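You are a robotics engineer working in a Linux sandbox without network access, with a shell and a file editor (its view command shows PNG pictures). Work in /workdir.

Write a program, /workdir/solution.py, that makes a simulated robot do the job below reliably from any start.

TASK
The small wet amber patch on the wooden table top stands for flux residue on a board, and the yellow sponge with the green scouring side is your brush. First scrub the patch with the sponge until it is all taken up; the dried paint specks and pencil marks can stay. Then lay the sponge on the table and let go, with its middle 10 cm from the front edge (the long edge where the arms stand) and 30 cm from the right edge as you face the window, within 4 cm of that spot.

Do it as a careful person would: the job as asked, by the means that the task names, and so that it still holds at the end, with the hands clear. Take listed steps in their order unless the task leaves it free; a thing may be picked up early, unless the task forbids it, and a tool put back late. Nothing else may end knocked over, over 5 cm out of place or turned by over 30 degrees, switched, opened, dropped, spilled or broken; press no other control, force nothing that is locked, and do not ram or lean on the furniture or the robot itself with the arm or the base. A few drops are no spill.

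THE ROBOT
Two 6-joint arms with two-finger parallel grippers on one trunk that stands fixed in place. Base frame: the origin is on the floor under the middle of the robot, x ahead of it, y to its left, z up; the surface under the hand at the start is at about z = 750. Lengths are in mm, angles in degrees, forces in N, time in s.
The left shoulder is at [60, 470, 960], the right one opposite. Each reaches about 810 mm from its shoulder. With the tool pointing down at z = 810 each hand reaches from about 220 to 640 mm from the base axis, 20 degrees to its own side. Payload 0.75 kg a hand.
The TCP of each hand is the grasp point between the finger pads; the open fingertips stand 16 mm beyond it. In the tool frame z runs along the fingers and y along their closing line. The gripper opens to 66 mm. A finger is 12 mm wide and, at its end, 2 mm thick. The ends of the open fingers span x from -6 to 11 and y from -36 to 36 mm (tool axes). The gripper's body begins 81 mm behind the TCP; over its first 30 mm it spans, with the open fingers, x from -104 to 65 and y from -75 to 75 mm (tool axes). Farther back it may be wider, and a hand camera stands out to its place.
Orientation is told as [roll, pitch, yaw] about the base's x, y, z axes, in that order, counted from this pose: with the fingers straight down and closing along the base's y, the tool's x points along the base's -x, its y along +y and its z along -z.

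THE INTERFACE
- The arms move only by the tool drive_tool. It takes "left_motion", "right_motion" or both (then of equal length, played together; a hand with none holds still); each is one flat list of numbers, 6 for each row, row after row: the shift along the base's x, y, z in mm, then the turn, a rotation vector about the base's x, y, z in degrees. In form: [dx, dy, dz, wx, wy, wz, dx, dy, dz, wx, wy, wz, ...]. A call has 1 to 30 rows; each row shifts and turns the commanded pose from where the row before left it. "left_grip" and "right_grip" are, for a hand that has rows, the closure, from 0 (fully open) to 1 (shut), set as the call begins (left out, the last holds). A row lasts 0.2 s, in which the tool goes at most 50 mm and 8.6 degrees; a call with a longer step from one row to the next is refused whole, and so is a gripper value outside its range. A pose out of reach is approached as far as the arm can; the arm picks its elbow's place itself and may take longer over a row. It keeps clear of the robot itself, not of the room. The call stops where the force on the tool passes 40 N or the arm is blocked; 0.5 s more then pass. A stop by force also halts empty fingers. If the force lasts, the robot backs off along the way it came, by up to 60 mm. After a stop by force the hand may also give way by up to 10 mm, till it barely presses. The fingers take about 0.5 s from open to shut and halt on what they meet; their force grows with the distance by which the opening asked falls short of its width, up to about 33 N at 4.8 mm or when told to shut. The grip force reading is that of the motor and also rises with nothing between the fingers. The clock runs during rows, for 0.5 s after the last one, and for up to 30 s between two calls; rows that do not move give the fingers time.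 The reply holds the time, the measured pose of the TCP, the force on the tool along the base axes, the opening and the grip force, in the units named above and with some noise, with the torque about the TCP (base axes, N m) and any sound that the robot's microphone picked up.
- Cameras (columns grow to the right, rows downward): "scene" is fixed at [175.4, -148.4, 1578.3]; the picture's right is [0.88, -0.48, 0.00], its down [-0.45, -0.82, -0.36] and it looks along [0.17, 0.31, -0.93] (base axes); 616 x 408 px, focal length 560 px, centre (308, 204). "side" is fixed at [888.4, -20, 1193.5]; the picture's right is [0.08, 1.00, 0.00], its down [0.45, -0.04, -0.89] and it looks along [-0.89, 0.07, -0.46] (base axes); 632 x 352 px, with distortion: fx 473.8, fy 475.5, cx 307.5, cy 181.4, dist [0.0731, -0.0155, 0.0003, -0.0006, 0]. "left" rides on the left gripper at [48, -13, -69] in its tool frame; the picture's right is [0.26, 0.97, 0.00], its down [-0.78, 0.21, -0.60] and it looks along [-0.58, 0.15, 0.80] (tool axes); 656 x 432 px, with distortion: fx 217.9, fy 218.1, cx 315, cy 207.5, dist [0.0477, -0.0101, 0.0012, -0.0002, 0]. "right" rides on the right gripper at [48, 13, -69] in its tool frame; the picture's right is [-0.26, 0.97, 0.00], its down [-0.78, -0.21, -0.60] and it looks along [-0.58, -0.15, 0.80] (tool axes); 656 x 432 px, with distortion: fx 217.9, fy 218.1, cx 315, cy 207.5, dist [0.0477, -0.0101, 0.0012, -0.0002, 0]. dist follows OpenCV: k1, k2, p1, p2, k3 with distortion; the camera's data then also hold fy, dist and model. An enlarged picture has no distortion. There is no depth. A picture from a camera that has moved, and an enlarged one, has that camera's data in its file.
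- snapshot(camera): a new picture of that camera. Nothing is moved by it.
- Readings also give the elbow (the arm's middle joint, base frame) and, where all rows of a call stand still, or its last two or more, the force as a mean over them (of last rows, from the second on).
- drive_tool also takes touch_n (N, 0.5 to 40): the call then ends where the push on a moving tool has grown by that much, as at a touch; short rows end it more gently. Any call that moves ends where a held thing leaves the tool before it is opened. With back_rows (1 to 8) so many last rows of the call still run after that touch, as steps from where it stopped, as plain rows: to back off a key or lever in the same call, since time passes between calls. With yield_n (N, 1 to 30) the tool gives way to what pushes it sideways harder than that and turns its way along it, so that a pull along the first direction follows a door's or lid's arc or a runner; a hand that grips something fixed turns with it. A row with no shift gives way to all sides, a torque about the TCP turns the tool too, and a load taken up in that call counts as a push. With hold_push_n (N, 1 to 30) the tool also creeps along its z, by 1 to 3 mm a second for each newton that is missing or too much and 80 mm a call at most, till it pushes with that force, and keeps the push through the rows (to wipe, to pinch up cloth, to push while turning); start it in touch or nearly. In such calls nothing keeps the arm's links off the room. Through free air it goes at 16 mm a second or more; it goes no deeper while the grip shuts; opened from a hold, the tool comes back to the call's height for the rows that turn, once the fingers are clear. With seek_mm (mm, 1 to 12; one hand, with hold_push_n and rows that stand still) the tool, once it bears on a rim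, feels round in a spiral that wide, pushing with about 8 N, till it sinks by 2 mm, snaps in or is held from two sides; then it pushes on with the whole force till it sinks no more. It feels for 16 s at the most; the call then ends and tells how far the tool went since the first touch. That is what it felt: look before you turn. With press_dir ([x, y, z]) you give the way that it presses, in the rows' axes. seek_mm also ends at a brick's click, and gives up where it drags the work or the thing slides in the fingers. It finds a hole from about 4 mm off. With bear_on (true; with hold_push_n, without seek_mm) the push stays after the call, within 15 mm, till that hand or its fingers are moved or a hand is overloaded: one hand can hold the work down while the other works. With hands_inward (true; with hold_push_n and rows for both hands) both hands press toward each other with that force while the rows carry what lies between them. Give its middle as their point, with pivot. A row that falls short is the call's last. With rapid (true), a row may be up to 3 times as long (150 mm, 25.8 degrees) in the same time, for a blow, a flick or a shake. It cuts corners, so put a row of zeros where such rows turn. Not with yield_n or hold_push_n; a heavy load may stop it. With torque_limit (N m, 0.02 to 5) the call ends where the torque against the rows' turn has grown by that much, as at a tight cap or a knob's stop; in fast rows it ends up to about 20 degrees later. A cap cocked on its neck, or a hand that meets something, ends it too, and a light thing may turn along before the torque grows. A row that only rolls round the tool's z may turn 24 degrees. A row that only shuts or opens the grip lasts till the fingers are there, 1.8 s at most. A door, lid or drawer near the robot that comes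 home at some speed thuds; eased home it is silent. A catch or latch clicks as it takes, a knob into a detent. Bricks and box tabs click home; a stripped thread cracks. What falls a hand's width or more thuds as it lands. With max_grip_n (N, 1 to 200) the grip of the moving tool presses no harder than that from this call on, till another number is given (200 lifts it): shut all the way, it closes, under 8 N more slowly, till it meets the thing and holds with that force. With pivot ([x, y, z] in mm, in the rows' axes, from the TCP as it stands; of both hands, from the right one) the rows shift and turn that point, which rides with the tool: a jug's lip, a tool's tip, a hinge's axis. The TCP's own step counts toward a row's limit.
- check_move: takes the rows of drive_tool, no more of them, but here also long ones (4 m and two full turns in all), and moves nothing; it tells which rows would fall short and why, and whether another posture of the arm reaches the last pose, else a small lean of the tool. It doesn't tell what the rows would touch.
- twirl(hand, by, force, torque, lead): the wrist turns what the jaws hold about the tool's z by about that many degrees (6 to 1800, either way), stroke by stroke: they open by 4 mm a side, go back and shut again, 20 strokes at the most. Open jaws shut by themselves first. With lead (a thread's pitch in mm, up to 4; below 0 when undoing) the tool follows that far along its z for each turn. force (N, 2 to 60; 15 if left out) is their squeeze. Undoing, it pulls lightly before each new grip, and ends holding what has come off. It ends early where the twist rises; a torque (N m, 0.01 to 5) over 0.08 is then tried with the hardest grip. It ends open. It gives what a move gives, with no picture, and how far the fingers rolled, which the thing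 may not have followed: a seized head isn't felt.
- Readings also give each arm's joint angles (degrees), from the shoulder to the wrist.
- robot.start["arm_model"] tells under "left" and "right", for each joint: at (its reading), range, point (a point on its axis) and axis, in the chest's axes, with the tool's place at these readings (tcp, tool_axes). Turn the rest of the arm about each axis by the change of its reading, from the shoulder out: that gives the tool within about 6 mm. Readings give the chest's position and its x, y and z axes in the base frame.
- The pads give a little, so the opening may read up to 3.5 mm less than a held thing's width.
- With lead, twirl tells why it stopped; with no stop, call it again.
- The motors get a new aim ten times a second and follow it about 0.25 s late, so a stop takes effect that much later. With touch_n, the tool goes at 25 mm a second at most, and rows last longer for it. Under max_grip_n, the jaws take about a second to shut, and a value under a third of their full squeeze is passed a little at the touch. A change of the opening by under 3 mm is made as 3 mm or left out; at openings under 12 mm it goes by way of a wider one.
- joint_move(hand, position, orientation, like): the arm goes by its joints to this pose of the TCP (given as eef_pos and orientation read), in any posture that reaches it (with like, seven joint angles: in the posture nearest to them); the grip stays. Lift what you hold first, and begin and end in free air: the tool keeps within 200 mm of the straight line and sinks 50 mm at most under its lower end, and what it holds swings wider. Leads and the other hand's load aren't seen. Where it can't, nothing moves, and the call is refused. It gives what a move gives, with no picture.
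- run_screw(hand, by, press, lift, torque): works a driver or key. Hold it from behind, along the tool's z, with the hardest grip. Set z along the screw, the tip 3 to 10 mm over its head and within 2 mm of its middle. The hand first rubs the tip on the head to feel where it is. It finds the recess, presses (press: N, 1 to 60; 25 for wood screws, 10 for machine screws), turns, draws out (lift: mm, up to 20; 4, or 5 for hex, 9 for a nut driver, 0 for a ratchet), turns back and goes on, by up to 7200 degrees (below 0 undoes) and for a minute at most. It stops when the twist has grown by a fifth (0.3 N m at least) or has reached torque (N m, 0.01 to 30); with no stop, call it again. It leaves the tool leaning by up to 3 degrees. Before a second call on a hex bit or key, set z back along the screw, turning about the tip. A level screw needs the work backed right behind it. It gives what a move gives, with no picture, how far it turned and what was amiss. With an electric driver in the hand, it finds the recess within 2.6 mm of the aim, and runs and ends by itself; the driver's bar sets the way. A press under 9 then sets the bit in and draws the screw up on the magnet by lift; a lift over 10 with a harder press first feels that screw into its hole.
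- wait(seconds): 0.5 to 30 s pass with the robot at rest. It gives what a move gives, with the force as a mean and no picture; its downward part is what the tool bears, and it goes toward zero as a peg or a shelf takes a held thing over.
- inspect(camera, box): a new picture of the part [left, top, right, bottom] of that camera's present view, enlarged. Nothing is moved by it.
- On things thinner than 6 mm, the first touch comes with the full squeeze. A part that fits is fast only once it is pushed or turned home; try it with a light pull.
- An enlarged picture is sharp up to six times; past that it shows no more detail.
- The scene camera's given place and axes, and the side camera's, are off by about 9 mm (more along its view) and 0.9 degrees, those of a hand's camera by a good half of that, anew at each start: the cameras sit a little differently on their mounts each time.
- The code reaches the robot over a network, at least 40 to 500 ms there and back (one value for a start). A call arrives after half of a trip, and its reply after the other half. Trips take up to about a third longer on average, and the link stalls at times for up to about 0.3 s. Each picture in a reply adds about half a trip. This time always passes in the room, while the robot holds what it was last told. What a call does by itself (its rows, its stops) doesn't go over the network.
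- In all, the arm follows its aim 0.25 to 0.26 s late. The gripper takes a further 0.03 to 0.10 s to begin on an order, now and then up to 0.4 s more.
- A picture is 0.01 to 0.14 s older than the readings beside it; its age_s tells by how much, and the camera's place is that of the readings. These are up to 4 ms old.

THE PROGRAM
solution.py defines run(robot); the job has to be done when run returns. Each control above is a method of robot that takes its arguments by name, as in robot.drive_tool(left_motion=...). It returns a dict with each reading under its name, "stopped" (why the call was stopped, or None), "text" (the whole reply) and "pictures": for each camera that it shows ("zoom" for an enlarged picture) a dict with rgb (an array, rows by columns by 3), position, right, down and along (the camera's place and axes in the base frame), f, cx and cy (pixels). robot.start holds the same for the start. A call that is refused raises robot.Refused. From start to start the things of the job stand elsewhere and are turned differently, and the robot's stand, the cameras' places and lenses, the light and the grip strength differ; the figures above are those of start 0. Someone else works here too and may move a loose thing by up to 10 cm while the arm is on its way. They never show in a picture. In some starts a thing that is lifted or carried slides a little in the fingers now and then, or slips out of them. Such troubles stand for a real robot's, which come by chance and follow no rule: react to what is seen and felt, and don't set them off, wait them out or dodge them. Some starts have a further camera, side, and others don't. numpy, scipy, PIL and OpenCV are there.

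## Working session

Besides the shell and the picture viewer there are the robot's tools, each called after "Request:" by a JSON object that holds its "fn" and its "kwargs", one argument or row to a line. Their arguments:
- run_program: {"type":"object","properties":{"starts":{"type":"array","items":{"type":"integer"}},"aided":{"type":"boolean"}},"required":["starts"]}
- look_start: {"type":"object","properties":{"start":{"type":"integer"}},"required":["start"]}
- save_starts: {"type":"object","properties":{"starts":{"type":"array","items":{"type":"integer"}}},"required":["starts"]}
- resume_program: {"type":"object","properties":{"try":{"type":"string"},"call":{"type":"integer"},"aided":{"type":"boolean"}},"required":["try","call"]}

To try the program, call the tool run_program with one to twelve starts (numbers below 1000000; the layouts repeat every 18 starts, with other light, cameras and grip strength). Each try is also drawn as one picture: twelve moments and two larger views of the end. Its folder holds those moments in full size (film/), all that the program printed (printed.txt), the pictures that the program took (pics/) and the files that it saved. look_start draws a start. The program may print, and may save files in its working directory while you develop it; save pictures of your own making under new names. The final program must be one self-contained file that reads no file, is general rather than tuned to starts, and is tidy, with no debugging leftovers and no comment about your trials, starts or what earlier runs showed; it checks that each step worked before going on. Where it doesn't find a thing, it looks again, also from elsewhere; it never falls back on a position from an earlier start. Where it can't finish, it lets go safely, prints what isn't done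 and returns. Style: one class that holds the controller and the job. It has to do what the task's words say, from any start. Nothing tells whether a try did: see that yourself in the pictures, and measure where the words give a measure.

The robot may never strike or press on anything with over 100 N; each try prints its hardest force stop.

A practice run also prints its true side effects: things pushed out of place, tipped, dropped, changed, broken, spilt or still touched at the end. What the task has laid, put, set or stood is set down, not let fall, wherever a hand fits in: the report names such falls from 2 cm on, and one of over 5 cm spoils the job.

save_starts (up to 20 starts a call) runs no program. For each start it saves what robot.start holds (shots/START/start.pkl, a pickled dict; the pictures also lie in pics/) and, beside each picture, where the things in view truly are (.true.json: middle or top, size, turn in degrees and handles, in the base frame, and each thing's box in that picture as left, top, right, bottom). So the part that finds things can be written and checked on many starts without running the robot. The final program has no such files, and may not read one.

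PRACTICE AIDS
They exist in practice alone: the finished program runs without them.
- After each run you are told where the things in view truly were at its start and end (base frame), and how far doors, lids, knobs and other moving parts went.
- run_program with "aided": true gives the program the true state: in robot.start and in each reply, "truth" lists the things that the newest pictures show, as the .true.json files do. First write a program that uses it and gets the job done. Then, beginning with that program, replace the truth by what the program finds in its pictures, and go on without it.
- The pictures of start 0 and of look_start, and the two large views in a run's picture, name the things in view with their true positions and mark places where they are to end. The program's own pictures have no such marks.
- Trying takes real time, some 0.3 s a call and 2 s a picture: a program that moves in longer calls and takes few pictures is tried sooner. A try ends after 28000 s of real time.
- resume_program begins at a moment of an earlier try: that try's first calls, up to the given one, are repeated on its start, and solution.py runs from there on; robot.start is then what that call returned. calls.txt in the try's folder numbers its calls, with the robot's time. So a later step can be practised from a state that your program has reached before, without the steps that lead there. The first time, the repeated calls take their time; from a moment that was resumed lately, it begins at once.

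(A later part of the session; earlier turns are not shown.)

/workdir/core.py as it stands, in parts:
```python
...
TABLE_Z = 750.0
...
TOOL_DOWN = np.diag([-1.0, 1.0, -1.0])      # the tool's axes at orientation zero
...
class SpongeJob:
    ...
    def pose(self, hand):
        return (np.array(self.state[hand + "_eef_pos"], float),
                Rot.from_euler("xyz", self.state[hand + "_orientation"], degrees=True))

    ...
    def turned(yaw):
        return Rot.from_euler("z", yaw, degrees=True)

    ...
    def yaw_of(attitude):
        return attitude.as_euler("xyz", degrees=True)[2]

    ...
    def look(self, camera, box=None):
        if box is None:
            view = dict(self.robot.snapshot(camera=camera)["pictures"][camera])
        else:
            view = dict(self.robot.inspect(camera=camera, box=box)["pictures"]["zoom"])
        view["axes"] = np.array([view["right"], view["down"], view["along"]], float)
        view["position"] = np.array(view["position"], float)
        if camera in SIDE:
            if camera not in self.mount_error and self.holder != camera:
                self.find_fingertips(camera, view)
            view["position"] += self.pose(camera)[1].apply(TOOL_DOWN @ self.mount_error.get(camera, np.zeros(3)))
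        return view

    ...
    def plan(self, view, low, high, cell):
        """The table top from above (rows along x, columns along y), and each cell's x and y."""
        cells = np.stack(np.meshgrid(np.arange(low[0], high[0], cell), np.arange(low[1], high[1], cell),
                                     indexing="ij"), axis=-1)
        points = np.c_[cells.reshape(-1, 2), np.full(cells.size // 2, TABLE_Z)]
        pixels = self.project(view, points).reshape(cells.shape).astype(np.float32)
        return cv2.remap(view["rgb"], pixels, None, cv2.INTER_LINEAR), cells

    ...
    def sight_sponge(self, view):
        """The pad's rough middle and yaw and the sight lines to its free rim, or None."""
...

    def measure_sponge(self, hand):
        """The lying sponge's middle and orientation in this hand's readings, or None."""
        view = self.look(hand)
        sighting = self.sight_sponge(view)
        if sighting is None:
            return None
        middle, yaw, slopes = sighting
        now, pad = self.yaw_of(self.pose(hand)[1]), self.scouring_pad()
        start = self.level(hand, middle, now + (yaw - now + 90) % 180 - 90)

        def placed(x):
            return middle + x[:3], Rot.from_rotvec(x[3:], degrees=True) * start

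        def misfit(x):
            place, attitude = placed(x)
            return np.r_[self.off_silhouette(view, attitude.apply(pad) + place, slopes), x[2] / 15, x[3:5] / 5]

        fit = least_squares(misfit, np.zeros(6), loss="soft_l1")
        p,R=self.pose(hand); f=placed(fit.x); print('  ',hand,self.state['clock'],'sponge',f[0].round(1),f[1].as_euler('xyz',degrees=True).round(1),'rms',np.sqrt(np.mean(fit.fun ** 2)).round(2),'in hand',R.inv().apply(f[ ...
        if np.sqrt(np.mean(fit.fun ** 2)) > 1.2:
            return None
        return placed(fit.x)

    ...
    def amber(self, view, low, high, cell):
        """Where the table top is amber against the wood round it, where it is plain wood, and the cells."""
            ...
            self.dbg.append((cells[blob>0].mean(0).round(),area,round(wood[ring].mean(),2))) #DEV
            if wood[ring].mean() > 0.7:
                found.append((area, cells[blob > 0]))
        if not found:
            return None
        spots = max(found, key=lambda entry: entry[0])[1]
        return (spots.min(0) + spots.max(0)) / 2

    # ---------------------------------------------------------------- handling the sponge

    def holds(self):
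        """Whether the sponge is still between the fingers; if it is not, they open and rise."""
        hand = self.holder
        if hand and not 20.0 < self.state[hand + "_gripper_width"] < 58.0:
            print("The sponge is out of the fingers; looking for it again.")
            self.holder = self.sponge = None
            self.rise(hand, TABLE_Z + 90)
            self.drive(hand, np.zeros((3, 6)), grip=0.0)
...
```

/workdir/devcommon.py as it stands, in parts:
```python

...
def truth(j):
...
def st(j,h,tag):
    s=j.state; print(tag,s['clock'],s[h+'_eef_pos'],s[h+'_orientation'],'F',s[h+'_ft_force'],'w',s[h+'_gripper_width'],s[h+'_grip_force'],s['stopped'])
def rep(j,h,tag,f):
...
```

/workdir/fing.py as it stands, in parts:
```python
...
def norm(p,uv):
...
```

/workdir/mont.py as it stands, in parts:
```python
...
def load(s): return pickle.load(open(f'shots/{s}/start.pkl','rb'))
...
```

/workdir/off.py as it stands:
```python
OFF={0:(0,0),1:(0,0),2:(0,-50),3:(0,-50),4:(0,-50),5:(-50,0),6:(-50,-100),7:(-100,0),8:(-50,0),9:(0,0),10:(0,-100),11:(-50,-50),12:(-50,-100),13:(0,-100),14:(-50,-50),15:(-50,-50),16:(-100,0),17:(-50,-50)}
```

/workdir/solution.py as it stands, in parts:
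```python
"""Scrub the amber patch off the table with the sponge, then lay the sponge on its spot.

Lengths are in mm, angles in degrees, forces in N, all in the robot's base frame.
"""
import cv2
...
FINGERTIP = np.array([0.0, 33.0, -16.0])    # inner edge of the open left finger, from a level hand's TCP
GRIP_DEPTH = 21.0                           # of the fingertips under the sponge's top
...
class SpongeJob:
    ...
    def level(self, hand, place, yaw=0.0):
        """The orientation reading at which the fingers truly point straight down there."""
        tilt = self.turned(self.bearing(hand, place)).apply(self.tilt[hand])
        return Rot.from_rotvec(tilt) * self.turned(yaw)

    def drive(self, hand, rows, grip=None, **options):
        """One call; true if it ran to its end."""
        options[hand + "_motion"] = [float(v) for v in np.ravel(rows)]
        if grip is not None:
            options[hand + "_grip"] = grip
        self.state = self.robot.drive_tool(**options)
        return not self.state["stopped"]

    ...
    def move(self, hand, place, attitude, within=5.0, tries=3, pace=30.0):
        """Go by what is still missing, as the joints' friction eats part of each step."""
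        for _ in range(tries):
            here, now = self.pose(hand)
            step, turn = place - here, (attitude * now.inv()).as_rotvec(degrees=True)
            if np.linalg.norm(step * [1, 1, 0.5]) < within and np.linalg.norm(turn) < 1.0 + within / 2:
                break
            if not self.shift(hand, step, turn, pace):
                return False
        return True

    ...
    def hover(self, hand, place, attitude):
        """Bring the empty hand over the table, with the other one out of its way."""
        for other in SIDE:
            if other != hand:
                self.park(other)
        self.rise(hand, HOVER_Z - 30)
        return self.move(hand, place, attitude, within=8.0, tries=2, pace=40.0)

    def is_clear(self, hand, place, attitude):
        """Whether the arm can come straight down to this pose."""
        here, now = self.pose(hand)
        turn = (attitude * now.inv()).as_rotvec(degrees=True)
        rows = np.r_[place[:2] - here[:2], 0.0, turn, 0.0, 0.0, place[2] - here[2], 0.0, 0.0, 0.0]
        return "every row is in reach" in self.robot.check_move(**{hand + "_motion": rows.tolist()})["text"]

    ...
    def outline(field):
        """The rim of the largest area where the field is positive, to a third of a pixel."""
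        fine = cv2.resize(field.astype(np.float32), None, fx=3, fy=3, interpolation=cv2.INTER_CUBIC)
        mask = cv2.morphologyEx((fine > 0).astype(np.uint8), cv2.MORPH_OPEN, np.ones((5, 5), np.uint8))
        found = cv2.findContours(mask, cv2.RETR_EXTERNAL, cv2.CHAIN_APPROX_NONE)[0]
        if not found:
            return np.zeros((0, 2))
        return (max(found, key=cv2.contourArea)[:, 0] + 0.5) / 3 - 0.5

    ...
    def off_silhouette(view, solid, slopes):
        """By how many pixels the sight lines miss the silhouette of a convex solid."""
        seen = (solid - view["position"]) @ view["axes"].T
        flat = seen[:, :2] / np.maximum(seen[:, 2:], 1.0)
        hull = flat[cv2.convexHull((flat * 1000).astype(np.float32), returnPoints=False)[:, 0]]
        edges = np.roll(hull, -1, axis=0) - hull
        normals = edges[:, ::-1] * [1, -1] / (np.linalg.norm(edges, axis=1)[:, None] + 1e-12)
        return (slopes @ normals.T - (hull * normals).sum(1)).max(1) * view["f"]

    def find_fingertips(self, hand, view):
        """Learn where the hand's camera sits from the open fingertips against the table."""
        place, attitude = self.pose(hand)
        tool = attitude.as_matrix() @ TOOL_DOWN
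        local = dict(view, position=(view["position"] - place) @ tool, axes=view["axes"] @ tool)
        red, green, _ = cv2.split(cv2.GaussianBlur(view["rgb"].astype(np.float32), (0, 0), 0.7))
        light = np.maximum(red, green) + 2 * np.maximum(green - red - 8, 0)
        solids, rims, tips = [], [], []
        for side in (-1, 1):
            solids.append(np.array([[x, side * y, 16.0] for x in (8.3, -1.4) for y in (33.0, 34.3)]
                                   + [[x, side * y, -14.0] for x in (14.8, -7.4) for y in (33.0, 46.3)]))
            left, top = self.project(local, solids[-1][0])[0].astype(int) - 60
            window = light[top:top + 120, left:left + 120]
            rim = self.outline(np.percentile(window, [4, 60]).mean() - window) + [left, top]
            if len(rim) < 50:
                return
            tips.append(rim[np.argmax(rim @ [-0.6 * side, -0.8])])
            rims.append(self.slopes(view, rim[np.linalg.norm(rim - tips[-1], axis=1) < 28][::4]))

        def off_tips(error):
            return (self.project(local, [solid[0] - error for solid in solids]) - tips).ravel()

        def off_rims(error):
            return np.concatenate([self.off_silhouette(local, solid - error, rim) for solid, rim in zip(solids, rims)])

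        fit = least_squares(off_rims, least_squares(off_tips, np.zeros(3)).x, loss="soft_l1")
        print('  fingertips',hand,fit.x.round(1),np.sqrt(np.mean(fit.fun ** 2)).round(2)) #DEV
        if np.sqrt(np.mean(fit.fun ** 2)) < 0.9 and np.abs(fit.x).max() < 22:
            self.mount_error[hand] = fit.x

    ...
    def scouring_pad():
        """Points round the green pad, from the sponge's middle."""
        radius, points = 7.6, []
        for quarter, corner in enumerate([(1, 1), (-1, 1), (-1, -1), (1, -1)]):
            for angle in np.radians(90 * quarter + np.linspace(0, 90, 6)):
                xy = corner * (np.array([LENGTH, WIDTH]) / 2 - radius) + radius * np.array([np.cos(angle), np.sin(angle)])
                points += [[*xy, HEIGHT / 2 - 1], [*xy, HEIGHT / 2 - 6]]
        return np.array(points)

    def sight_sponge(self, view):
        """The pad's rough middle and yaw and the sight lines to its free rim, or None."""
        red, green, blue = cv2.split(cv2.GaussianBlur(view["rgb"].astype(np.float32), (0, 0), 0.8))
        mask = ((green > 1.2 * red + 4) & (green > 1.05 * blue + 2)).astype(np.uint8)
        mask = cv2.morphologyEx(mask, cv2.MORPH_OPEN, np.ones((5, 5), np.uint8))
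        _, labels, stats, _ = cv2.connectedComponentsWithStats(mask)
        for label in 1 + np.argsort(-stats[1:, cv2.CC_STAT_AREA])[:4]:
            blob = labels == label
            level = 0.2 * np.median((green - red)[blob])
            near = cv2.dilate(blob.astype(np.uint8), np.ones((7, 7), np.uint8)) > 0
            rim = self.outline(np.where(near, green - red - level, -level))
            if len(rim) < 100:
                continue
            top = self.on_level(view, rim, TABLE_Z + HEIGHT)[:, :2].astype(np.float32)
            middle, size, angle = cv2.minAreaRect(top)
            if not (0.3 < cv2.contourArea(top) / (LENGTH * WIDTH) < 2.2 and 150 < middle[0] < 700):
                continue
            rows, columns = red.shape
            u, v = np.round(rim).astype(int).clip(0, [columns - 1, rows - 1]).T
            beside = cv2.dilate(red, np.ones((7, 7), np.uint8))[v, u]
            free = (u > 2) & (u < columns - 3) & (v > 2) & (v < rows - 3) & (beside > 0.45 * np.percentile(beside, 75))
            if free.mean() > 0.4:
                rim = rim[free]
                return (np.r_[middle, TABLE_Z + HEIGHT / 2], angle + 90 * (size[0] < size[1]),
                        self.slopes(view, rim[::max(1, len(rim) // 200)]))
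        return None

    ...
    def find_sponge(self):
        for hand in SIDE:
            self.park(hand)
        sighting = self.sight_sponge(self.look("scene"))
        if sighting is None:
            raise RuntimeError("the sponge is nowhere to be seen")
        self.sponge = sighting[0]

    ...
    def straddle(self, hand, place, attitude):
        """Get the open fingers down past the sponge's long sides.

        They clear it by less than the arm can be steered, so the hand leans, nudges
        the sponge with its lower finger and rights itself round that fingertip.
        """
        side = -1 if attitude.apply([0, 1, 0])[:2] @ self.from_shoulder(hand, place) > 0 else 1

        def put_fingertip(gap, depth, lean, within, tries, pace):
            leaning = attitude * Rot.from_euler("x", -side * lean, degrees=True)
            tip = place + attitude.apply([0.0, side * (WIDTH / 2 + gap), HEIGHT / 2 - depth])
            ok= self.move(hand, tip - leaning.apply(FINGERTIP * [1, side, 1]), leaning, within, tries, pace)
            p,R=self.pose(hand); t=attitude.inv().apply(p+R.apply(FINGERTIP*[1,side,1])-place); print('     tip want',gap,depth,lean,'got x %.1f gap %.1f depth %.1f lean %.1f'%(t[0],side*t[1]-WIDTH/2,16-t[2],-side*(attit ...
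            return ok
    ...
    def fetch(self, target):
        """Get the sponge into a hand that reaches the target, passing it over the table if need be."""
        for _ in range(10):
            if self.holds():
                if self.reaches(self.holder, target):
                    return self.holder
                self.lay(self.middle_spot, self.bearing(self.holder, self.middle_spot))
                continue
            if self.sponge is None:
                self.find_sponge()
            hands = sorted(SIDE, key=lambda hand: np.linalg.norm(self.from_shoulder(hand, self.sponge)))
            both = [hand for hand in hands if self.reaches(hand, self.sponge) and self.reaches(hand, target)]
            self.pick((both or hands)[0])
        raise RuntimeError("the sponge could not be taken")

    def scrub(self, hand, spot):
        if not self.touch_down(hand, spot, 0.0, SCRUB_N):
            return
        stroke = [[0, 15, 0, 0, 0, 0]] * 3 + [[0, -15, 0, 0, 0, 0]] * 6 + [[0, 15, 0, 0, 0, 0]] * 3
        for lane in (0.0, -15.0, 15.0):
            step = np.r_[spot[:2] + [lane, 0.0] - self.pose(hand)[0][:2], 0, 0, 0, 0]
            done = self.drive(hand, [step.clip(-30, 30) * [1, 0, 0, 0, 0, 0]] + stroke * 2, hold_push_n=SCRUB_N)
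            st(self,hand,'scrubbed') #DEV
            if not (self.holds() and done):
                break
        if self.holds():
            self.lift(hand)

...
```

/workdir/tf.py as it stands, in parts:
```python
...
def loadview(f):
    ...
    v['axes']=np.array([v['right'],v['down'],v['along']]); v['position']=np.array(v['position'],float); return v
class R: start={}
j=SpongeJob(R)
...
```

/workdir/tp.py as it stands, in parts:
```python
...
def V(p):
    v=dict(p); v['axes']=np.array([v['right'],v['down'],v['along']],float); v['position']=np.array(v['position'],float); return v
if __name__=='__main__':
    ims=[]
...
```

```bash
cd /workdir; python3 - <<'E'
import json,glob
for s in (9,117,135,0,1):
    t={}
    for f in glob.glob(f'shots/{s}/pics/*.true.json'):
        for x in json.load(open(f))['things']: t[x['name']]=x
    print(s,[(n,t[n].get('centre',t[n].get('top'))) for n in ('painting table','shape worksheet','sponge') if n in t])
E
cat > tp3.py <<'E'
from tp import *
def show(items,cell=0.75,r=75,cols=6):
    ims=[]
    for f,c in items:
        v=loadview(f); c=np.array(c,float)
        a,w,cells=j.amber(v,c-r,c+r,cell); top,_=j.plan(v,c-r,c+r,cell)
        m=top.copy(); m[~w]=m[~w]//2; m[a]=(0,0,255)
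        im=np.vstack([top[::-1,::-1,::-1],m[::-1,::-1,::-1]]).copy(); cv2.putText(im,f[5:8]+f[13:16]+f.split('/')[-1][:7],(2,12),0,.4,(255,0,0),1); ims.append(im)
    while len(ims)%cols: ims.append(ims[0]*0)
    cv2.imwrite('v/a.png',np.vstack([np.hstack(ims[i:i+cols]) for i in range(0,len(ims),cols)]))
if __name__=='__main__':
    c8=(367,146)
    show([(f'runs/005_start8/pics/{n}.png',c8) for n in ('062_zoom','079_zoom','095_zoom')]+[(f'runs/006_start8/pics/{n}.png',c8) for n in ('063_zoom','088_zoom')]+[('runs/007_start7/pics/069_zoom.png',(317,146)),('runs/007_start16/pics/125_zoom.png',(317,146)),
     ('runs/007_start7/pics/047_left.png',(317,146)),('runs/007_start7/pics/067_left.png',(317,146)),('runs/007_start16/pics/106_left.png',(317,146)),('runs/007_start16/pics/123_left.png',(317,146)),('runs/008_start10/pics/160_scene.png',(417,46)),('runs/008_start10/pics/162_left.png',(417,46)),('runs/008_start10/pics/144_right.png',(417,46)),('runs/008_start10/pics/070_right.png',(417,46)),('runs/009_start10/pics/003_scene.png',(417,46))],cols=8)
E
python3 tp3.py
```

```text
9 []
117 [('painting table', [650.0, 350.0, 750.0]), ('shape worksheet', [625.0, -150.0, 750.0]), ('sponge', [371.0, -16.0, 766.0])]
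135 [('painting table', [650.0, 350.0, 750.0]), ('shape worksheet', [625.0, -150.0, 750.0]), ('sponge', [371.0, -16.0, 766.0])]
0 [('painting table', [650.0, 400.0, 750.0]), ('shape worksheet', [625.0, -100.0, 750.0]), ('sponge', [383.0, -31.0, 766.0])]
1 [('painting table', [650.0, 400.0, 750.0]), ('shape worksheet', [625.0, -100.0, 750.0]), ('sponge', [365.0, -96.0, 766.0])]
```

View /workdir/v/a.png

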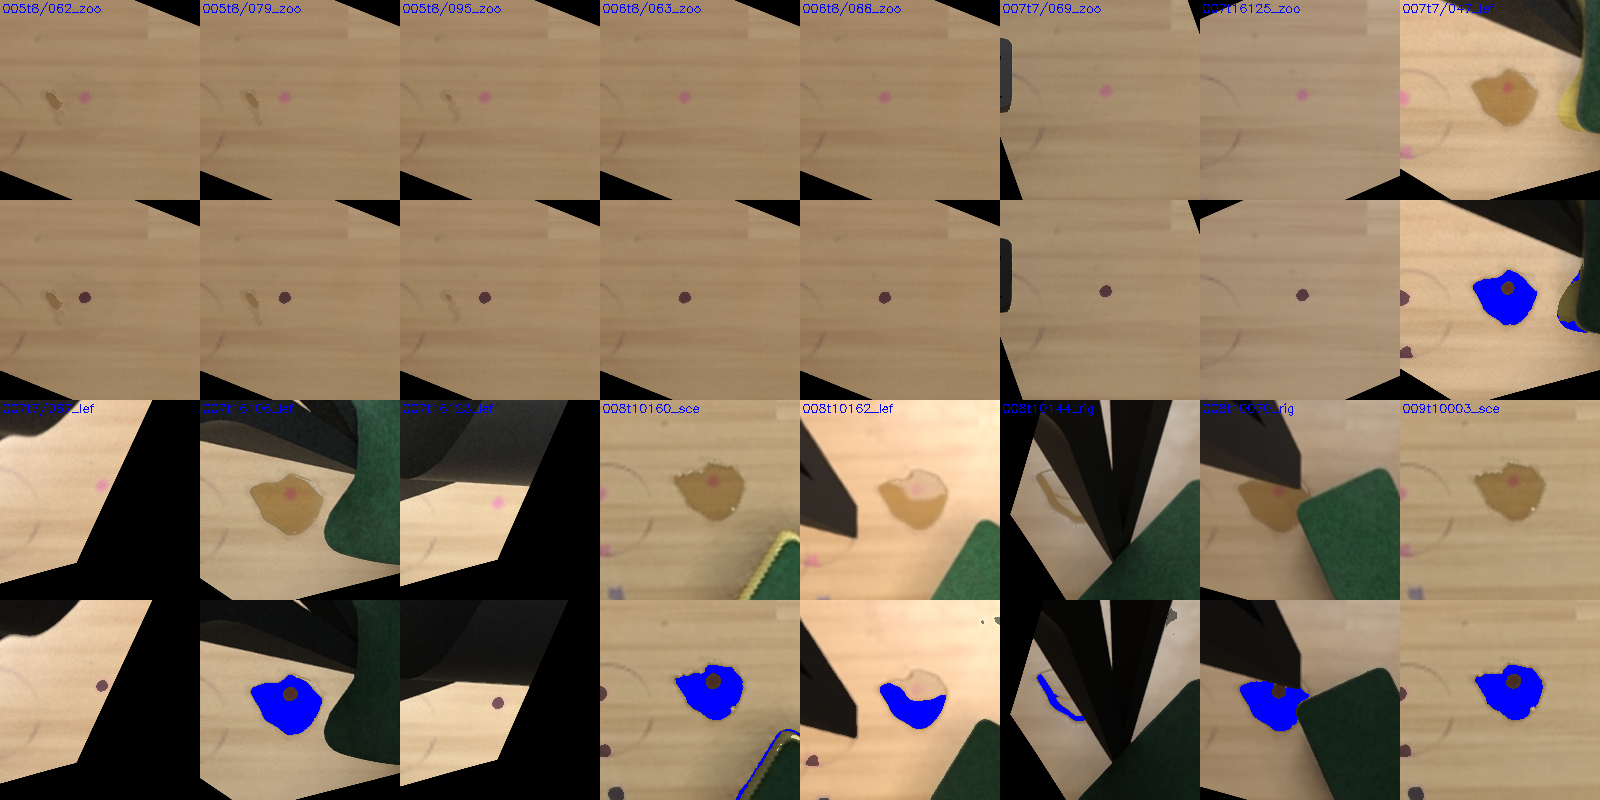

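```bash
cd /workdir; sed -i 's/9:(0,0)/9:(0,-50)/' off.py; cat > tp4.py <<'E'
from tp import *
def feats(v,c,r=45,cell=0.5):
    top,cells=j.plan(v,c-r,c+r,cell)
    red,green,blue=cv2.split(np.log(cv2.GaussianBlur(top.astype(np.float32),(0,0),2.0)+4))
    out=[]
    for f in (green-blue,red-green,red):
        from scipy.ndimage import median_filter
        out.append(f-median_filter(f,size=(5,61)))
    return top,out
c8=(367,146)
items=[(f'runs/005_start8/pics/{n}.png',c8) for n in ('062_zoom','079_zoom','095_zoom')]+[(f'runs/006_start8/pics/{n}.png',c8) for n in ('063_zoom','088_zoom')]+[('runs/007_start7/pics/069_zoom.png',(317,146)),('runs/007_start16/pics/125_zoom.png',(317,146))]
cols=[]
for f,c in items:
    top,(y,r,l)=feats(loadview(f),np.array(c,float)+[-5,5])
    g=lambda a,k: np.dstack([np.clip(128+a*k,0,255).astype(np.uint8)]*3)
    cols.append(np.vstack([a[::-1,::-1] for a in (top[:,:,::-1],g(y,1500),g(r,1500),g(l,800))]))
    print(f[-22:],'yellower max',y.max().round(3),'sd',y.std().round(4),'n>.03',((y>.03)&(r>-.005)).sum()/4,'lighter min',l[r<.03].min().round(3))
cv2.imwrite('v/a.png',np.hstack(cols))
E
python3 tp4.py
```

```text
art8/pics/062_zoom.png yellower max 0.109 sd 0.0242 n>.03 96.75 lighter min -0.109
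art8/pics/079_zoom.png yellower max 0.114 sd 0.0238 n>.03 74.25 lighter min -0.114
art8/pics/095_zoom.png yellower max 0.08 sd 0.0225 n>.03 18.5 lighter min -0.087
art8/pics/063_zoom.png yellower max 0.013 sd 0.0224 n>.03 0.0 lighter min -0.055
art8/pics/088_zoom.png yellower max 0.014 sd 0.0223 n>.03 0.0 lighter min -0.057
art7/pics/069_zoom.png yellower max 0.016 sd 0.0229 n>.03 0.0 lighter min -0.103
rt16/pics/125_zoom.png yellower max 0.017 sd 0.0227 n>.03 0.0 lighter min -0.101
```

View /workdir/v/a.png

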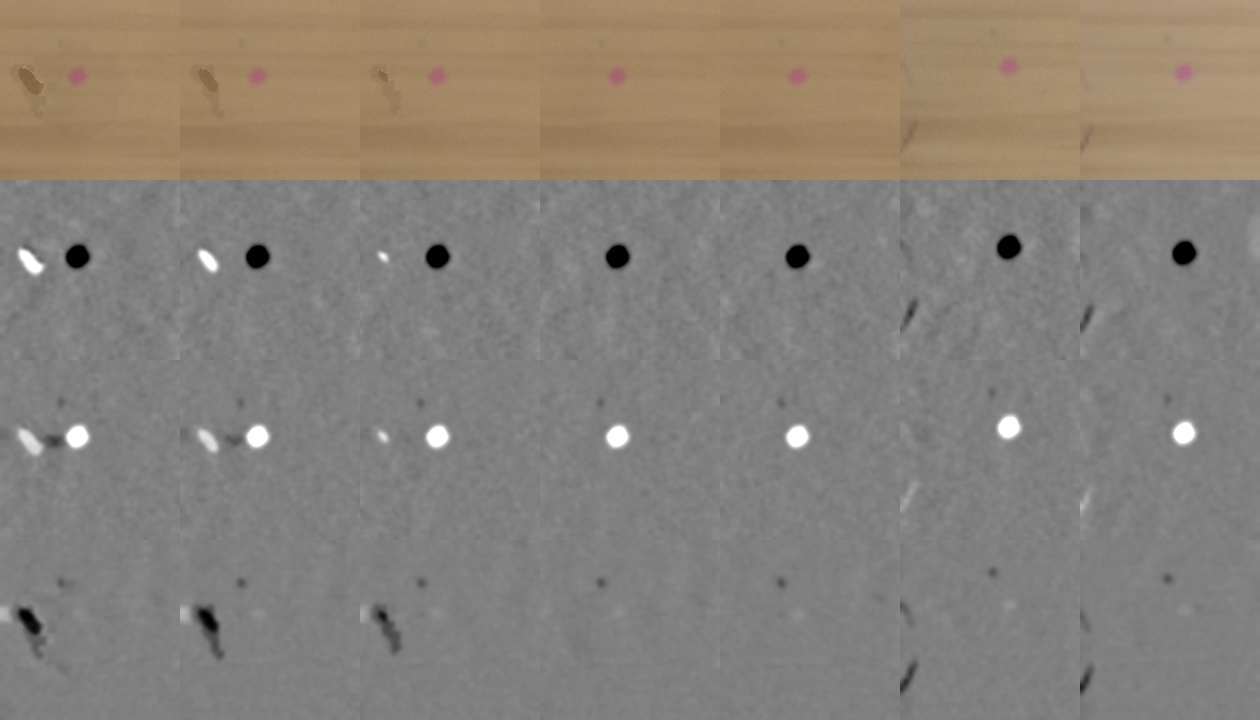

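```bash
cd /workdir; python3 - <<'E'
s=open('core.py').read()
def sub(a,b,new):
    global s
    i=s.index(a); k=s.index(b,i); s=s[:i]+new+s[k:]
s=s.replace('''    def measure_sponge(self, hand):
        """The lying sponge's middle and orientation in this hand's readings, or None."""
        view = self.look(hand)
        sighting = self.sight_sponge(view)''','''    def measure_sponge(self, hand, view=None):
        """The lying sponge's middle and orientation in this hand's readings, or None."""
        view = view or self.look(hand)
        sighting = self.sight_sponge(view)''')
new='''    # ---------------------------------------------------------------- seeing the table's edges

    def edge_distance(self, view, seen, axis, farthest):
        """How far the table goes on from the sponge's middle, down the x or y axis; None if no edge shows.

        The sponge in the same picture gives the table's true plane, so the arm's errors drop out.
        """
        place, attitude = seen
        righting = self.turned(self.yaw_of(attitude)) * attitude.inv()
        view = dict(view, axes=righting.apply(view["axes"]),
                    position=righting.apply(view["position"] - place) + [0, 0, TABLE_Z + HEIGHT / 2])
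        low, high = np.full(2, -180.0), np.full(2, 180.0)
        low[axis], high[axis] = -farthest, 60.0
        top, cells = self.plan(view, low, high, 1.0)
        if axis == 1:
            top, cells = top.swapaxes(0, 1), cells.swapaxes(0, 1)[..., ::-1]
        red, green, blue = cv2.split(cv2.GaussianBlur(top.astype(np.float32), (0, 0), 1.2) + 4)
        warmth = np.log(red / blue)
        lit = (red > 70) & (red > green) & (cells[..., 0] > -70)
        if lit.sum() < 2000:
            return None
        wood = (warmth > np.percentile(warmth[lit], 60) - 0.17) & (red > 22)
        wood = cv2.morphologyEx(wood.astype(np.uint8), cv2.MORPH_OPEN, np.ones((7, 7), np.uint8))
        labels = cv2.connectedComponents(wood)[1]
        table = np.isin(labels, labels[lit & (wood > 0)])
        last = table.argmax(0)
        columns = np.flatnonzero(last > 0)
        rim = cells[last[columns], columns]
        self.dbg=(top,table) #DEV
        best = (0, None)
        for slope in np.radians(np.arange(-6.0, 6.1, 0.5)):
            distances = -rim @ [np.cos(slope), np.sin(slope)]
            close = np.abs(distances[:, None] - distances) < 2.0
            if close.size and close.sum(1).max() > best[0]:
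                best = (close.sum(1).max(), distances[close[close.sum(1).argmax()]].mean())
                sl=np.degrees(slope) #DEV
        print('  edge',axis,best,round(sl,1) if best[0] else '') #DEV
        return best[1] if best[0] > 60 else None

'''
s=s.replace("    # ---------------------------------------------------------------- handling the sponge\n",new+"    # ---------------------------------------------------------------- handling the sponge\n")
open('core.py','w').write(s)
E
cat > te.py <<'E'
from tp import *
from scipy.spatial.transform import Rotation as Rot
ims=[]
for run,me,items in (('007_start7',[-1.3,0,1.9],((102,1),(106,1),(108,0),(111,0),(113,0))),('007_start16',[0,-5.85,-.8],((158,1),(162,1),(164,0),(166,0),(168,0)))):
    s=int(run.split('start')[1]); d=mont.load(s); j.state=d; v0=V(d['pictures']['right']); p,R=j.pose('right'); la=v0['axes']@(R.as_matrix()@TOOL_DOWN)
    row=[]
    for n,ax in items:
        v=loadview(f'runs/{run}/pics/{n:03d}_right.png'); tool=v['axes'].T@la; v['position']=v['position']+tool@np.array(me)
        j.state=dict(d,right_orientation=Rot.from_matrix(tool@TOOL_DOWN).as_euler('xyz',degrees=True))
        seen=j.measure_sponge('right',v)
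        if seen is None: print('none',n); row.append(np.zeros((520,360,3),np.uint8)); continue
        j.edge_distance(v,seen,ax,460 if ax else 220); top,t=j.dbg
        m=top.copy(); m[cv2.morphologyEx(t.astype(np.uint8),cv2.MORPH_GRADIENT,np.ones((2,2),np.uint8))>0]=(0,255,255)
        im=np.zeros((520,360,3),np.uint8); im[:len(m)]=m[:,:,::-1]; row.append(im)
    ims.append(np.hstack(row))
cv2.imwrite('v/a.png',np.vstack(ims))
E
python3 te.py | cut -c1-100; grep -h -o "at the end[^;]*;" runs/007_start7/* runs/007_start16/* 2>/dev/null | head; ls runs/007_start7
```

```text
   right 0.0 sponge [248.4  -2.1 752.4] [-1.5 -1.2  8.5] rms 0.19 in hand [-102.    45.3 -243.3] [-0
  edge 1 (np.int64(180), np.float64(328.38450431076933)) -1.5
   right 0.0 sponge [243.   -1.7 750.5] [   2.8    1.2 -172. ] rms 0.35 in hand [ 103.4  -44.2 -247.
  edge 1 (np.int64(147), np.float64(322.3758111989224)) -3.5
   right 0.0 sponge [247.2  -3.6 757. ] [   2.     1.1 -172. ] rms 0.19 in hand [ 102.6  -46.6 -238.
  edge 0 (np.int64(243), np.float64(87.33530580623494)) 3.5
none 111
none 113
   right 0.0 sponge [233.4   4.3 763.9] [-0.2  0.9 -1.3] rms 0.14 in hand [ -93.3  104.  -228.7] [-1
  edge 1 (np.int64(152), np.float64(325.6626502583595)) 1.0
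   right 0.0 sponge [231.    8.4 758.8] [ -2.    0.3 177.8] rms 0.31 in hand [  92.3 -105.6 -236.3] 
  edge 1 (np.int64(151), np.float64(341.30643983264406)) -2.5
   right 0.0 sponge [236.3   2.9 767. ] [  0.6  -0.3 178.4] rms 0.13 in hand [  90.1 -102.8 -225.5] 
  edge 0 (np.int64(146), np.float64(77.0257983096073)) 1.5
   right 0.0 sponge [234.6   1.7 766. ] [-1.000e-01 -1.900e+00  1.788e+02] rms 0.14 in hand [  93.5 
  edge 0 (np.int64(219), np.float64(86.31511640649067)) 1.0
   right 0.0 sponge [236.4   3.8 762.2] [ -2.5   3.7 174. ] rms 0.35 in hand [  92.2 -100.2 -230.9] 
  edge 0 (np.int64(210), np.float64(128.48830998778112)) -4.5
calls.txt
film
film.png
pics
printed.txt
solution.py
```

View /workdir/v/a.png

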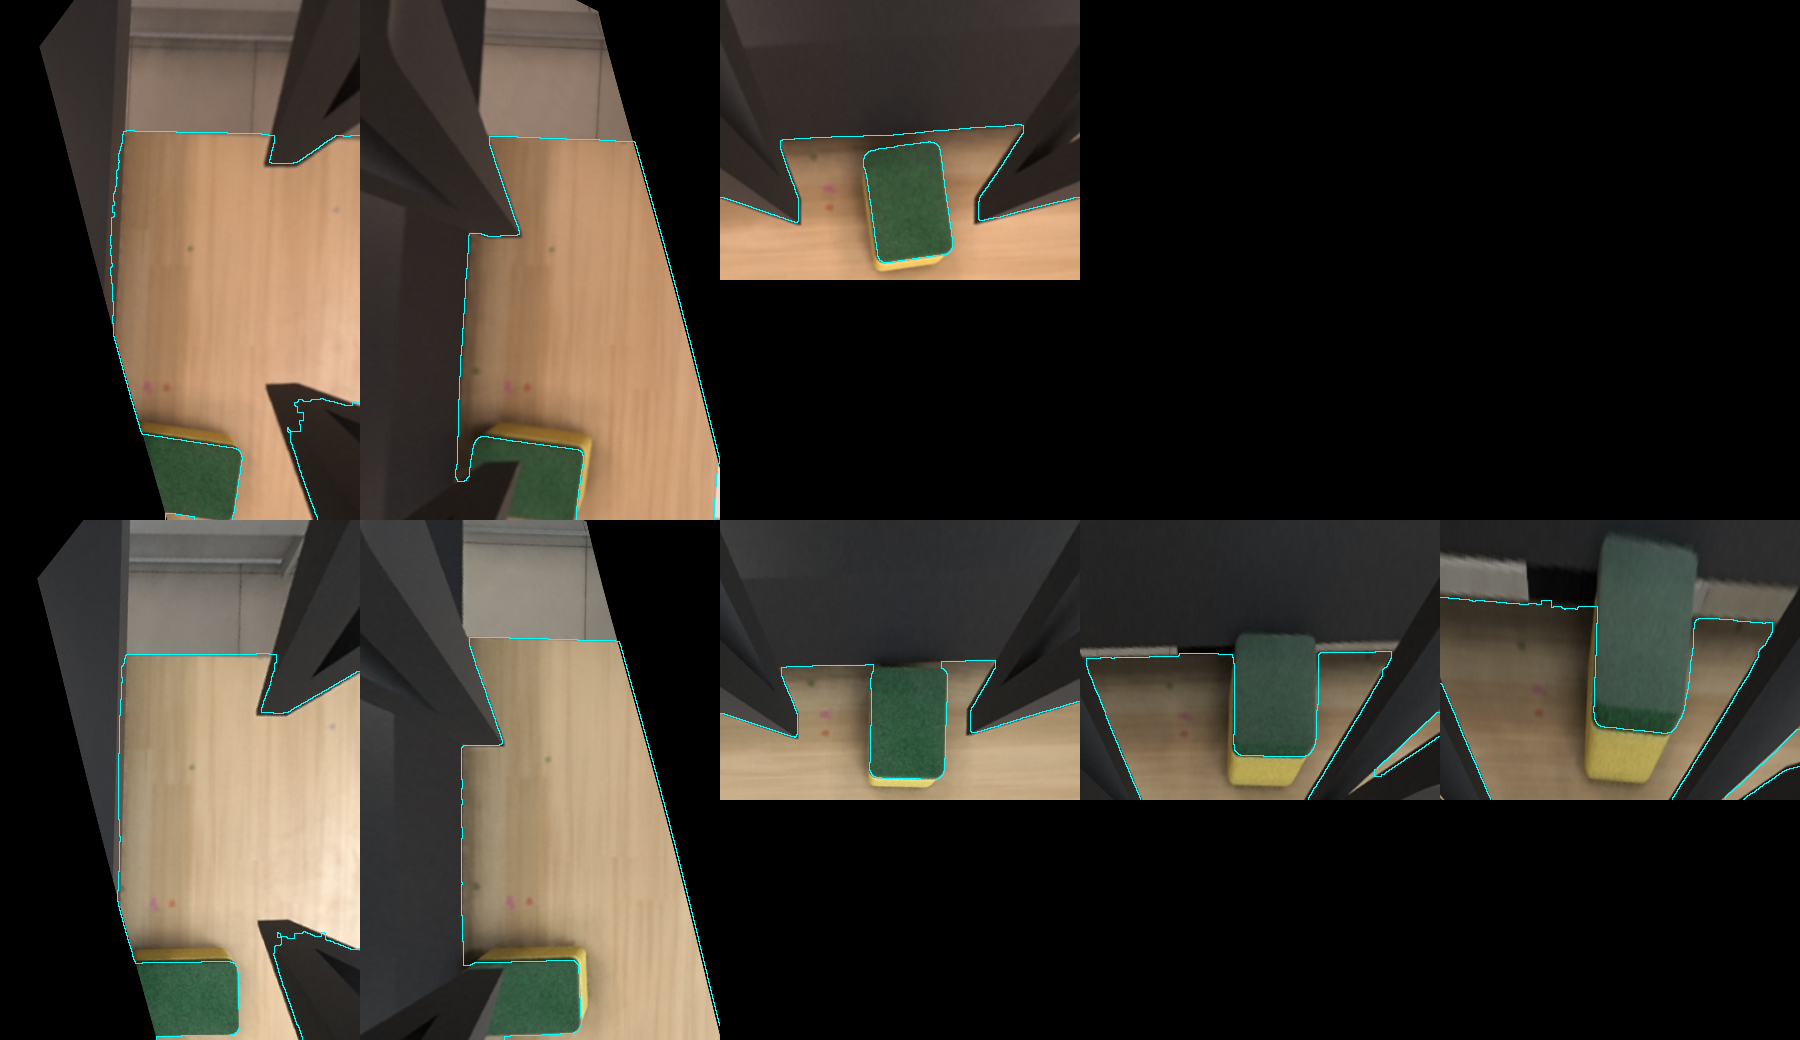

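```bash
cd /workdir; cp core.py core_v4.py; cat > core.py <<'E'
"""Scrub the amber patch off the table with the sponge, then lay the sponge on its spot.

Lengths are in mm, angles in degrees, forces in N, all in the robot's base frame.
"""
import cv2
import numpy as np
from scipy.ndimage import median_filter
from scipy.optimize import least_squares
from scipy.spatial.transform import Rotation as Rot

TABLE_Z = 750.0
LENGTH, WIDTH, HEIGHT = 93.5, 63.5, 32.0    # the sponge
FROM_EDGES = np.array([100.0, 300.0])       # where it is to end: from the front and the right edge

SIDE = {"left": 1, "right": -1}
TOOL_DOWN = np.diag([-1.0, 1.0, -1.0])      # the tool's axes at orientation zero
FINGERTIP = np.array([0.0, 33.0, -16.0])    # inner edge of the open left finger, from a level hand's TCP
REACH = 580.0                               # from the shoulder, with the fingers straight down
BETWEEN_HANDS = np.array([315.0, -20.0])    # both hands reach it, clear of the robot's base plate
WORKSPACE = (170.0, -420.0), (640.0, 420.0)
HOVER_Z, PARK_Z = 900.0, 1000.0

GRIP_DEPTH = 20.5                           # of the fingertips under the sponge's top
LEAN = 15.0                                 # of the hand while its first finger goes down
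CARRY_LIFT = 18.0
STROKE = 55.0                               # to either side of the patch
GRIP_N, SCRUB_N, SET_DOWN_N = 9.0, 4.0, 2.0


class Stuck(Exception):
    """A step that did not work however often it was tried."""


class SpongeJob:
    def __init__(self, robot):
        self.robot = robot
        self.state = robot.start
        self.mount_error = {}       # hand -> where its camera truly sits, against the given place
        self.tilt = {hand: np.zeros(3) for hand in SIDE}    # what a level hand reads, in the arm's plane
        self.sponge = None          # its middle, where it last lay
        self.holder = None
        self.grip_z = None          # TCP height at which the held sponge meets the table
        self.grip_width = None
        self.patch = None           # its middle, for the hand that scrubs
        self.patch_in_scene = None  # its corners, for the scene camera
        self.dbg=[] #DEV

    # ---------------------------------------------------------------- moving

    def pose(self, hand):
        return (np.array(self.state[hand + "_eef_pos"], float),
                Rot.from_euler("xyz", self.state[hand + "_orientation"], degrees=True))

    @staticmethod
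    def turned(yaw):
        return Rot.from_euler("z", yaw, degrees=True)

    @staticmethod
    def yaw_of(attitude):
        return attitude.as_euler("xyz", degrees=True)[2]

    @staticmethod
    def from_shoulder(hand, place):
        return np.asarray(place[:2], float) - [60.0, 470.0 * SIDE[hand]]

    def beyond_reach(self, hand, place):
        return np.linalg.norm(self.from_shoulder(hand, place)) - REACH

    def nearest_hand(self, place):
        return min(SIDE, key=lambda hand: self.beyond_reach(hand, place))

    def bearing(self, hand, place):
        x, y = self.from_shoulder(hand, place)
        return np.degrees(np.arctan2(y, x))

    def level(self, hand, place, yaw=0.0):
        """The orientation reading at which the fingers truly point straight down there."""
        tilt = self.turned(self.bearing(hand, place)).apply(self.tilt[hand])
        return Rot.from_rotvec(tilt) * self.turned(yaw)

    def drive(self, hand, rows, grip=None, **options):
        """One call; true if it ran to its end."""
        options[hand + "_motion"] = [float(v) for v in np.ravel(rows)]
        if grip is not None:
            options[hand + "_grip"] = grip
        self.state = self.robot.drive_tool(**options)
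        if self.state["stopped"]: st(self,hand,'STOP') #DEV
        return not self.state["stopped"]

    def shift(self, hand, step, turn=(0, 0, 0), pace=30.0):
        count = int(np.clip(np.ceil(max(np.linalg.norm(step) / pace, np.linalg.norm(turn) / 7.0)), 1, 28))
        return self.drive(hand, [np.r_[step, turn] / count] * count + [np.zeros(6)] * 2)

    def move(self, hand, place, attitude, within=5.0, tries=3, pace=30.0):
        """Go by what is still missing, as the joints' friction eats part of each step."""
        for _ in range(tries):
            here, now = self.pose(hand)
            step, turn = place - here, (attitude * now.inv()).as_rotvec(degrees=True)
            if np.linalg.norm(step * [1, 1, 0.5]) < within and np.linalg.norm(turn) < 1.0 + within / 2:
                break
            if not self.shift(hand, step, turn, pace):
                return False
        return True

    def rise(self, hand, z=HOVER_Z - 30):
        here, attitude = self.pose(hand)
        if here[2] < z - 15:
            self.move(hand, np.r_[here[:2], z], attitude, within=8.0, tries=2)

    def park(self, hand):
        self.rise(hand)
        self.move(hand, np.array([300.0, 400.0 * SIDE[hand], PARK_Z]), self.turned(0), within=25.0, tries=2, pace=40.0)

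    def hover(self, hand, spot, z=HOVER_Z, yaw=0.0):
        """Bring the empty hand over the table, with the other one out of its way."""
        self.park("left" if hand == "right" else "right")
        self.rise(hand)
        away = self.from_shoulder(hand, spot)
        spot = spot[:2] - away / np.linalg.norm(away) * max(self.beyond_reach(hand, spot), 0.0)
        return self.move(hand, np.r_[spot, z], self.level(hand, spot, yaw), within=8.0, tries=2, pace=40.0)

    def is_clear(self, hand, place, attitude):
        """Whether the arm can come straight down to this pose."""
        here, now = self.pose(hand)
        turn = (attitude * now.inv()).as_rotvec(degrees=True)
        rows = [[0, 0, HOVER_Z - here[2], 0, 0, 0], [*(place[:2] - here[:2]), 0, *turn], [0, 0, place[2] - HOVER_Z, 0, 0, 0]]
        reply = self.robot.check_move(**{hand + "_motion": [float(v) for v in np.ravel(rows)]})
        return "every row is in reach" in reply["text"]

    # ---------------------------------------------------------------- camera geometry

    def look(self, camera, box=None):
        if box is None:
            view = dict(self.robot.snapshot(camera=camera)["pictures"][camera])
        else:
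            view = dict(self.robot.inspect(camera=camera, box=box)["pictures"]["zoom"])
        view["axes"] = np.array([view["right"], view["down"], view["along"]], float)
        view["position"] = np.array(view["position"], float)
        if camera in SIDE:
            if camera not in self.mount_error and self.holder != camera:
                self.find_fingertips(camera, view)
            view["position"] += self.pose(camera)[1].apply(TOOL_DOWN @ self.mount_error.get(camera, np.zeros(3)))
        return view

    def search(self, sight):
        """What a look at the whole table shows: from the fixed cameras, or else from the hands."""
        for hand in SIDE:
            self.park(hand)
        for camera in ("scene", "side"):
            found = sight(self.look(camera)) if camera in self.robot.start["pictures"] else None
            if found is not None:
                return found, camera
        for hand, side in SIDE.items():
            for spot in ((330.0, 40.0), (330.0, 220.0), (450.0, 130.0), (250.0, 100.0)):
                self.hover(hand, np.array(spot) * [1, side], PARK_Z)
                found = sight(self.look(hand))
                if found is not None:
                    return found, hand
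        return None, None

    @staticmethod
    def lens(view):
        matrix = np.array([[view["f"], 0, view["cx"]], [0, view.get("fy", view["f"]), view["cy"]], [0, 0, 1.0]])
        return matrix, np.array(view.get("dist", np.zeros(5)), float)

    def slopes(self, view, pixels):
        return cv2.undistortPoints(np.array(pixels, float).reshape(-1, 1, 2), *self.lens(view)).reshape(-1, 2)

    def on_level(self, view, pixels, z):
        slopes = self.slopes(view, pixels)
        rays = np.c_[slopes, np.ones(len(slopes))] @ view["axes"]
        return view["position"] + rays * ((z - view["position"][2]) / np.minimum(rays[:, 2:], -1e-3))

    def project(self, view, points):
        seen = (np.reshape(points, (-1, 3)) - view["position"]) @ view["axes"].T
        x, y = seen[:, :2].T / np.maximum(seen[:, 2], 1e-3)
        matrix, (k1, k2, p1, p2, k3) = self.lens(view)
        r2 = np.minimum(x * x + y * y, 4.0)
        gain = 1 + r2 * (k1 + r2 * (k2 + r2 * k3))
        bent = np.c_[x * gain + 2 * p1 * x * y + p2 * (r2 + 2 * x * x),
                     y * gain + p1 * (r2 + 2 * y * y) + 2 * p2 * x * y]
        return np.clip(bent * matrix.diagonal()[:2] + matrix[:2, 2], -1e4, 1e4)

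    def plan(self, view, low, high, cell, blur):
        """The table top's red, green and blue from above (rows along x), and each cell's x and y."""
        cells = np.stack(np.meshgrid(np.arange(low[0], high[0], cell), np.arange(low[1], high[1], cell),
                                     indexing="ij"), axis=-1)
        points = np.c_[cells.reshape(-1, 2), np.full(cells.size // 2, TABLE_Z)]
        pixels = self.project(view, points).reshape(cells.shape).astype(np.float32)
        top = cv2.remap(view["rgb"], pixels, None, cv2.INTER_LINEAR).astype(np.float32)
        return (*cv2.split(cv2.GaussianBlur(top, (0, 0), blur / cell) + 4), cells)

    @staticmethod
    def square(size):
        return np.ones((size, size), np.uint8)

    def outline(self, field):
        """The rim of the largest area where the field is positive, to a third of a pixel."""
        fine = cv2.resize(field.astype(np.float32), None, fx=3, fy=3, interpolation=cv2.INTER_CUBIC)
        mask = cv2.morphologyEx((fine > 0).astype(np.uint8), cv2.MORPH_OPEN, self.square(5))
        found = cv2.findContours(mask, cv2.RETR_EXTERNAL, cv2.CHAIN_APPROX_NONE)[0]
        if not found:
            return np.zeros((0, 2))
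        return (max(found, key=cv2.contourArea)[:, 0] + 0.5) / 3 - 0.5

    @staticmethod
    def off_silhouette(view, solid, slopes):
        """By how many pixels the sight lines miss the silhouette of a convex solid."""
        seen = (solid - view["position"]) @ view["axes"].T
        flat = seen[:, :2] / np.maximum(seen[:, 2:], 1.0)
        hull = flat[cv2.convexHull((flat * 1000).astype(np.float32), returnPoints=False)[:, 0]]
        edges = np.roll(hull, -1, axis=0) - hull
        normals = edges[:, ::-1] * [1, -1] / (np.linalg.norm(edges, axis=1)[:, None] + 1e-12)
        return (slopes @ normals.T - (hull * normals).sum(1)).max(1) * view["f"]

    def find_fingertips(self, hand, view):
        """Learn where the hand's camera sits from the open fingertips against the table."""
        place, attitude = self.pose(hand)
        tool = attitude.as_matrix() @ TOOL_DOWN
        local = dict(view, position=(view["position"] - place) @ tool, axes=view["axes"] @ tool)
        red, green, _ = cv2.split(cv2.GaussianBlur(view["rgb"].astype(np.float32), (0, 0), 0.7))
        light = np.maximum(red, green) + 2 * np.maximum(green - red - 8, 0)
        solids, rims, tips = [], [], []
        for side in (-1, 1):
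            solids.append(np.array([[x, side * y, 16.0] for x in (8.3, -1.4) for y in (33.0, 34.3)]
                                   + [[x, side * y, -14.0] for x in (14.8, -7.4) for y in (33.0, 46.3)]))
            left, top = np.maximum(self.project(local, solids[-1][0])[0].astype(int) - 60, 0)
            window = light[top:top + 120, left:left + 120]
            rim = self.outline(np.percentile(window, [4, 60]).mean() - window) + [left, top]
            if len(rim) < 50:
                return
            tips.append(rim[np.argmax(rim @ [-0.6 * side, -0.8])])
            rims.append(self.slopes(view, rim[np.linalg.norm(rim - tips[-1], axis=1) < 28][::4]))

        def off_tips(error):
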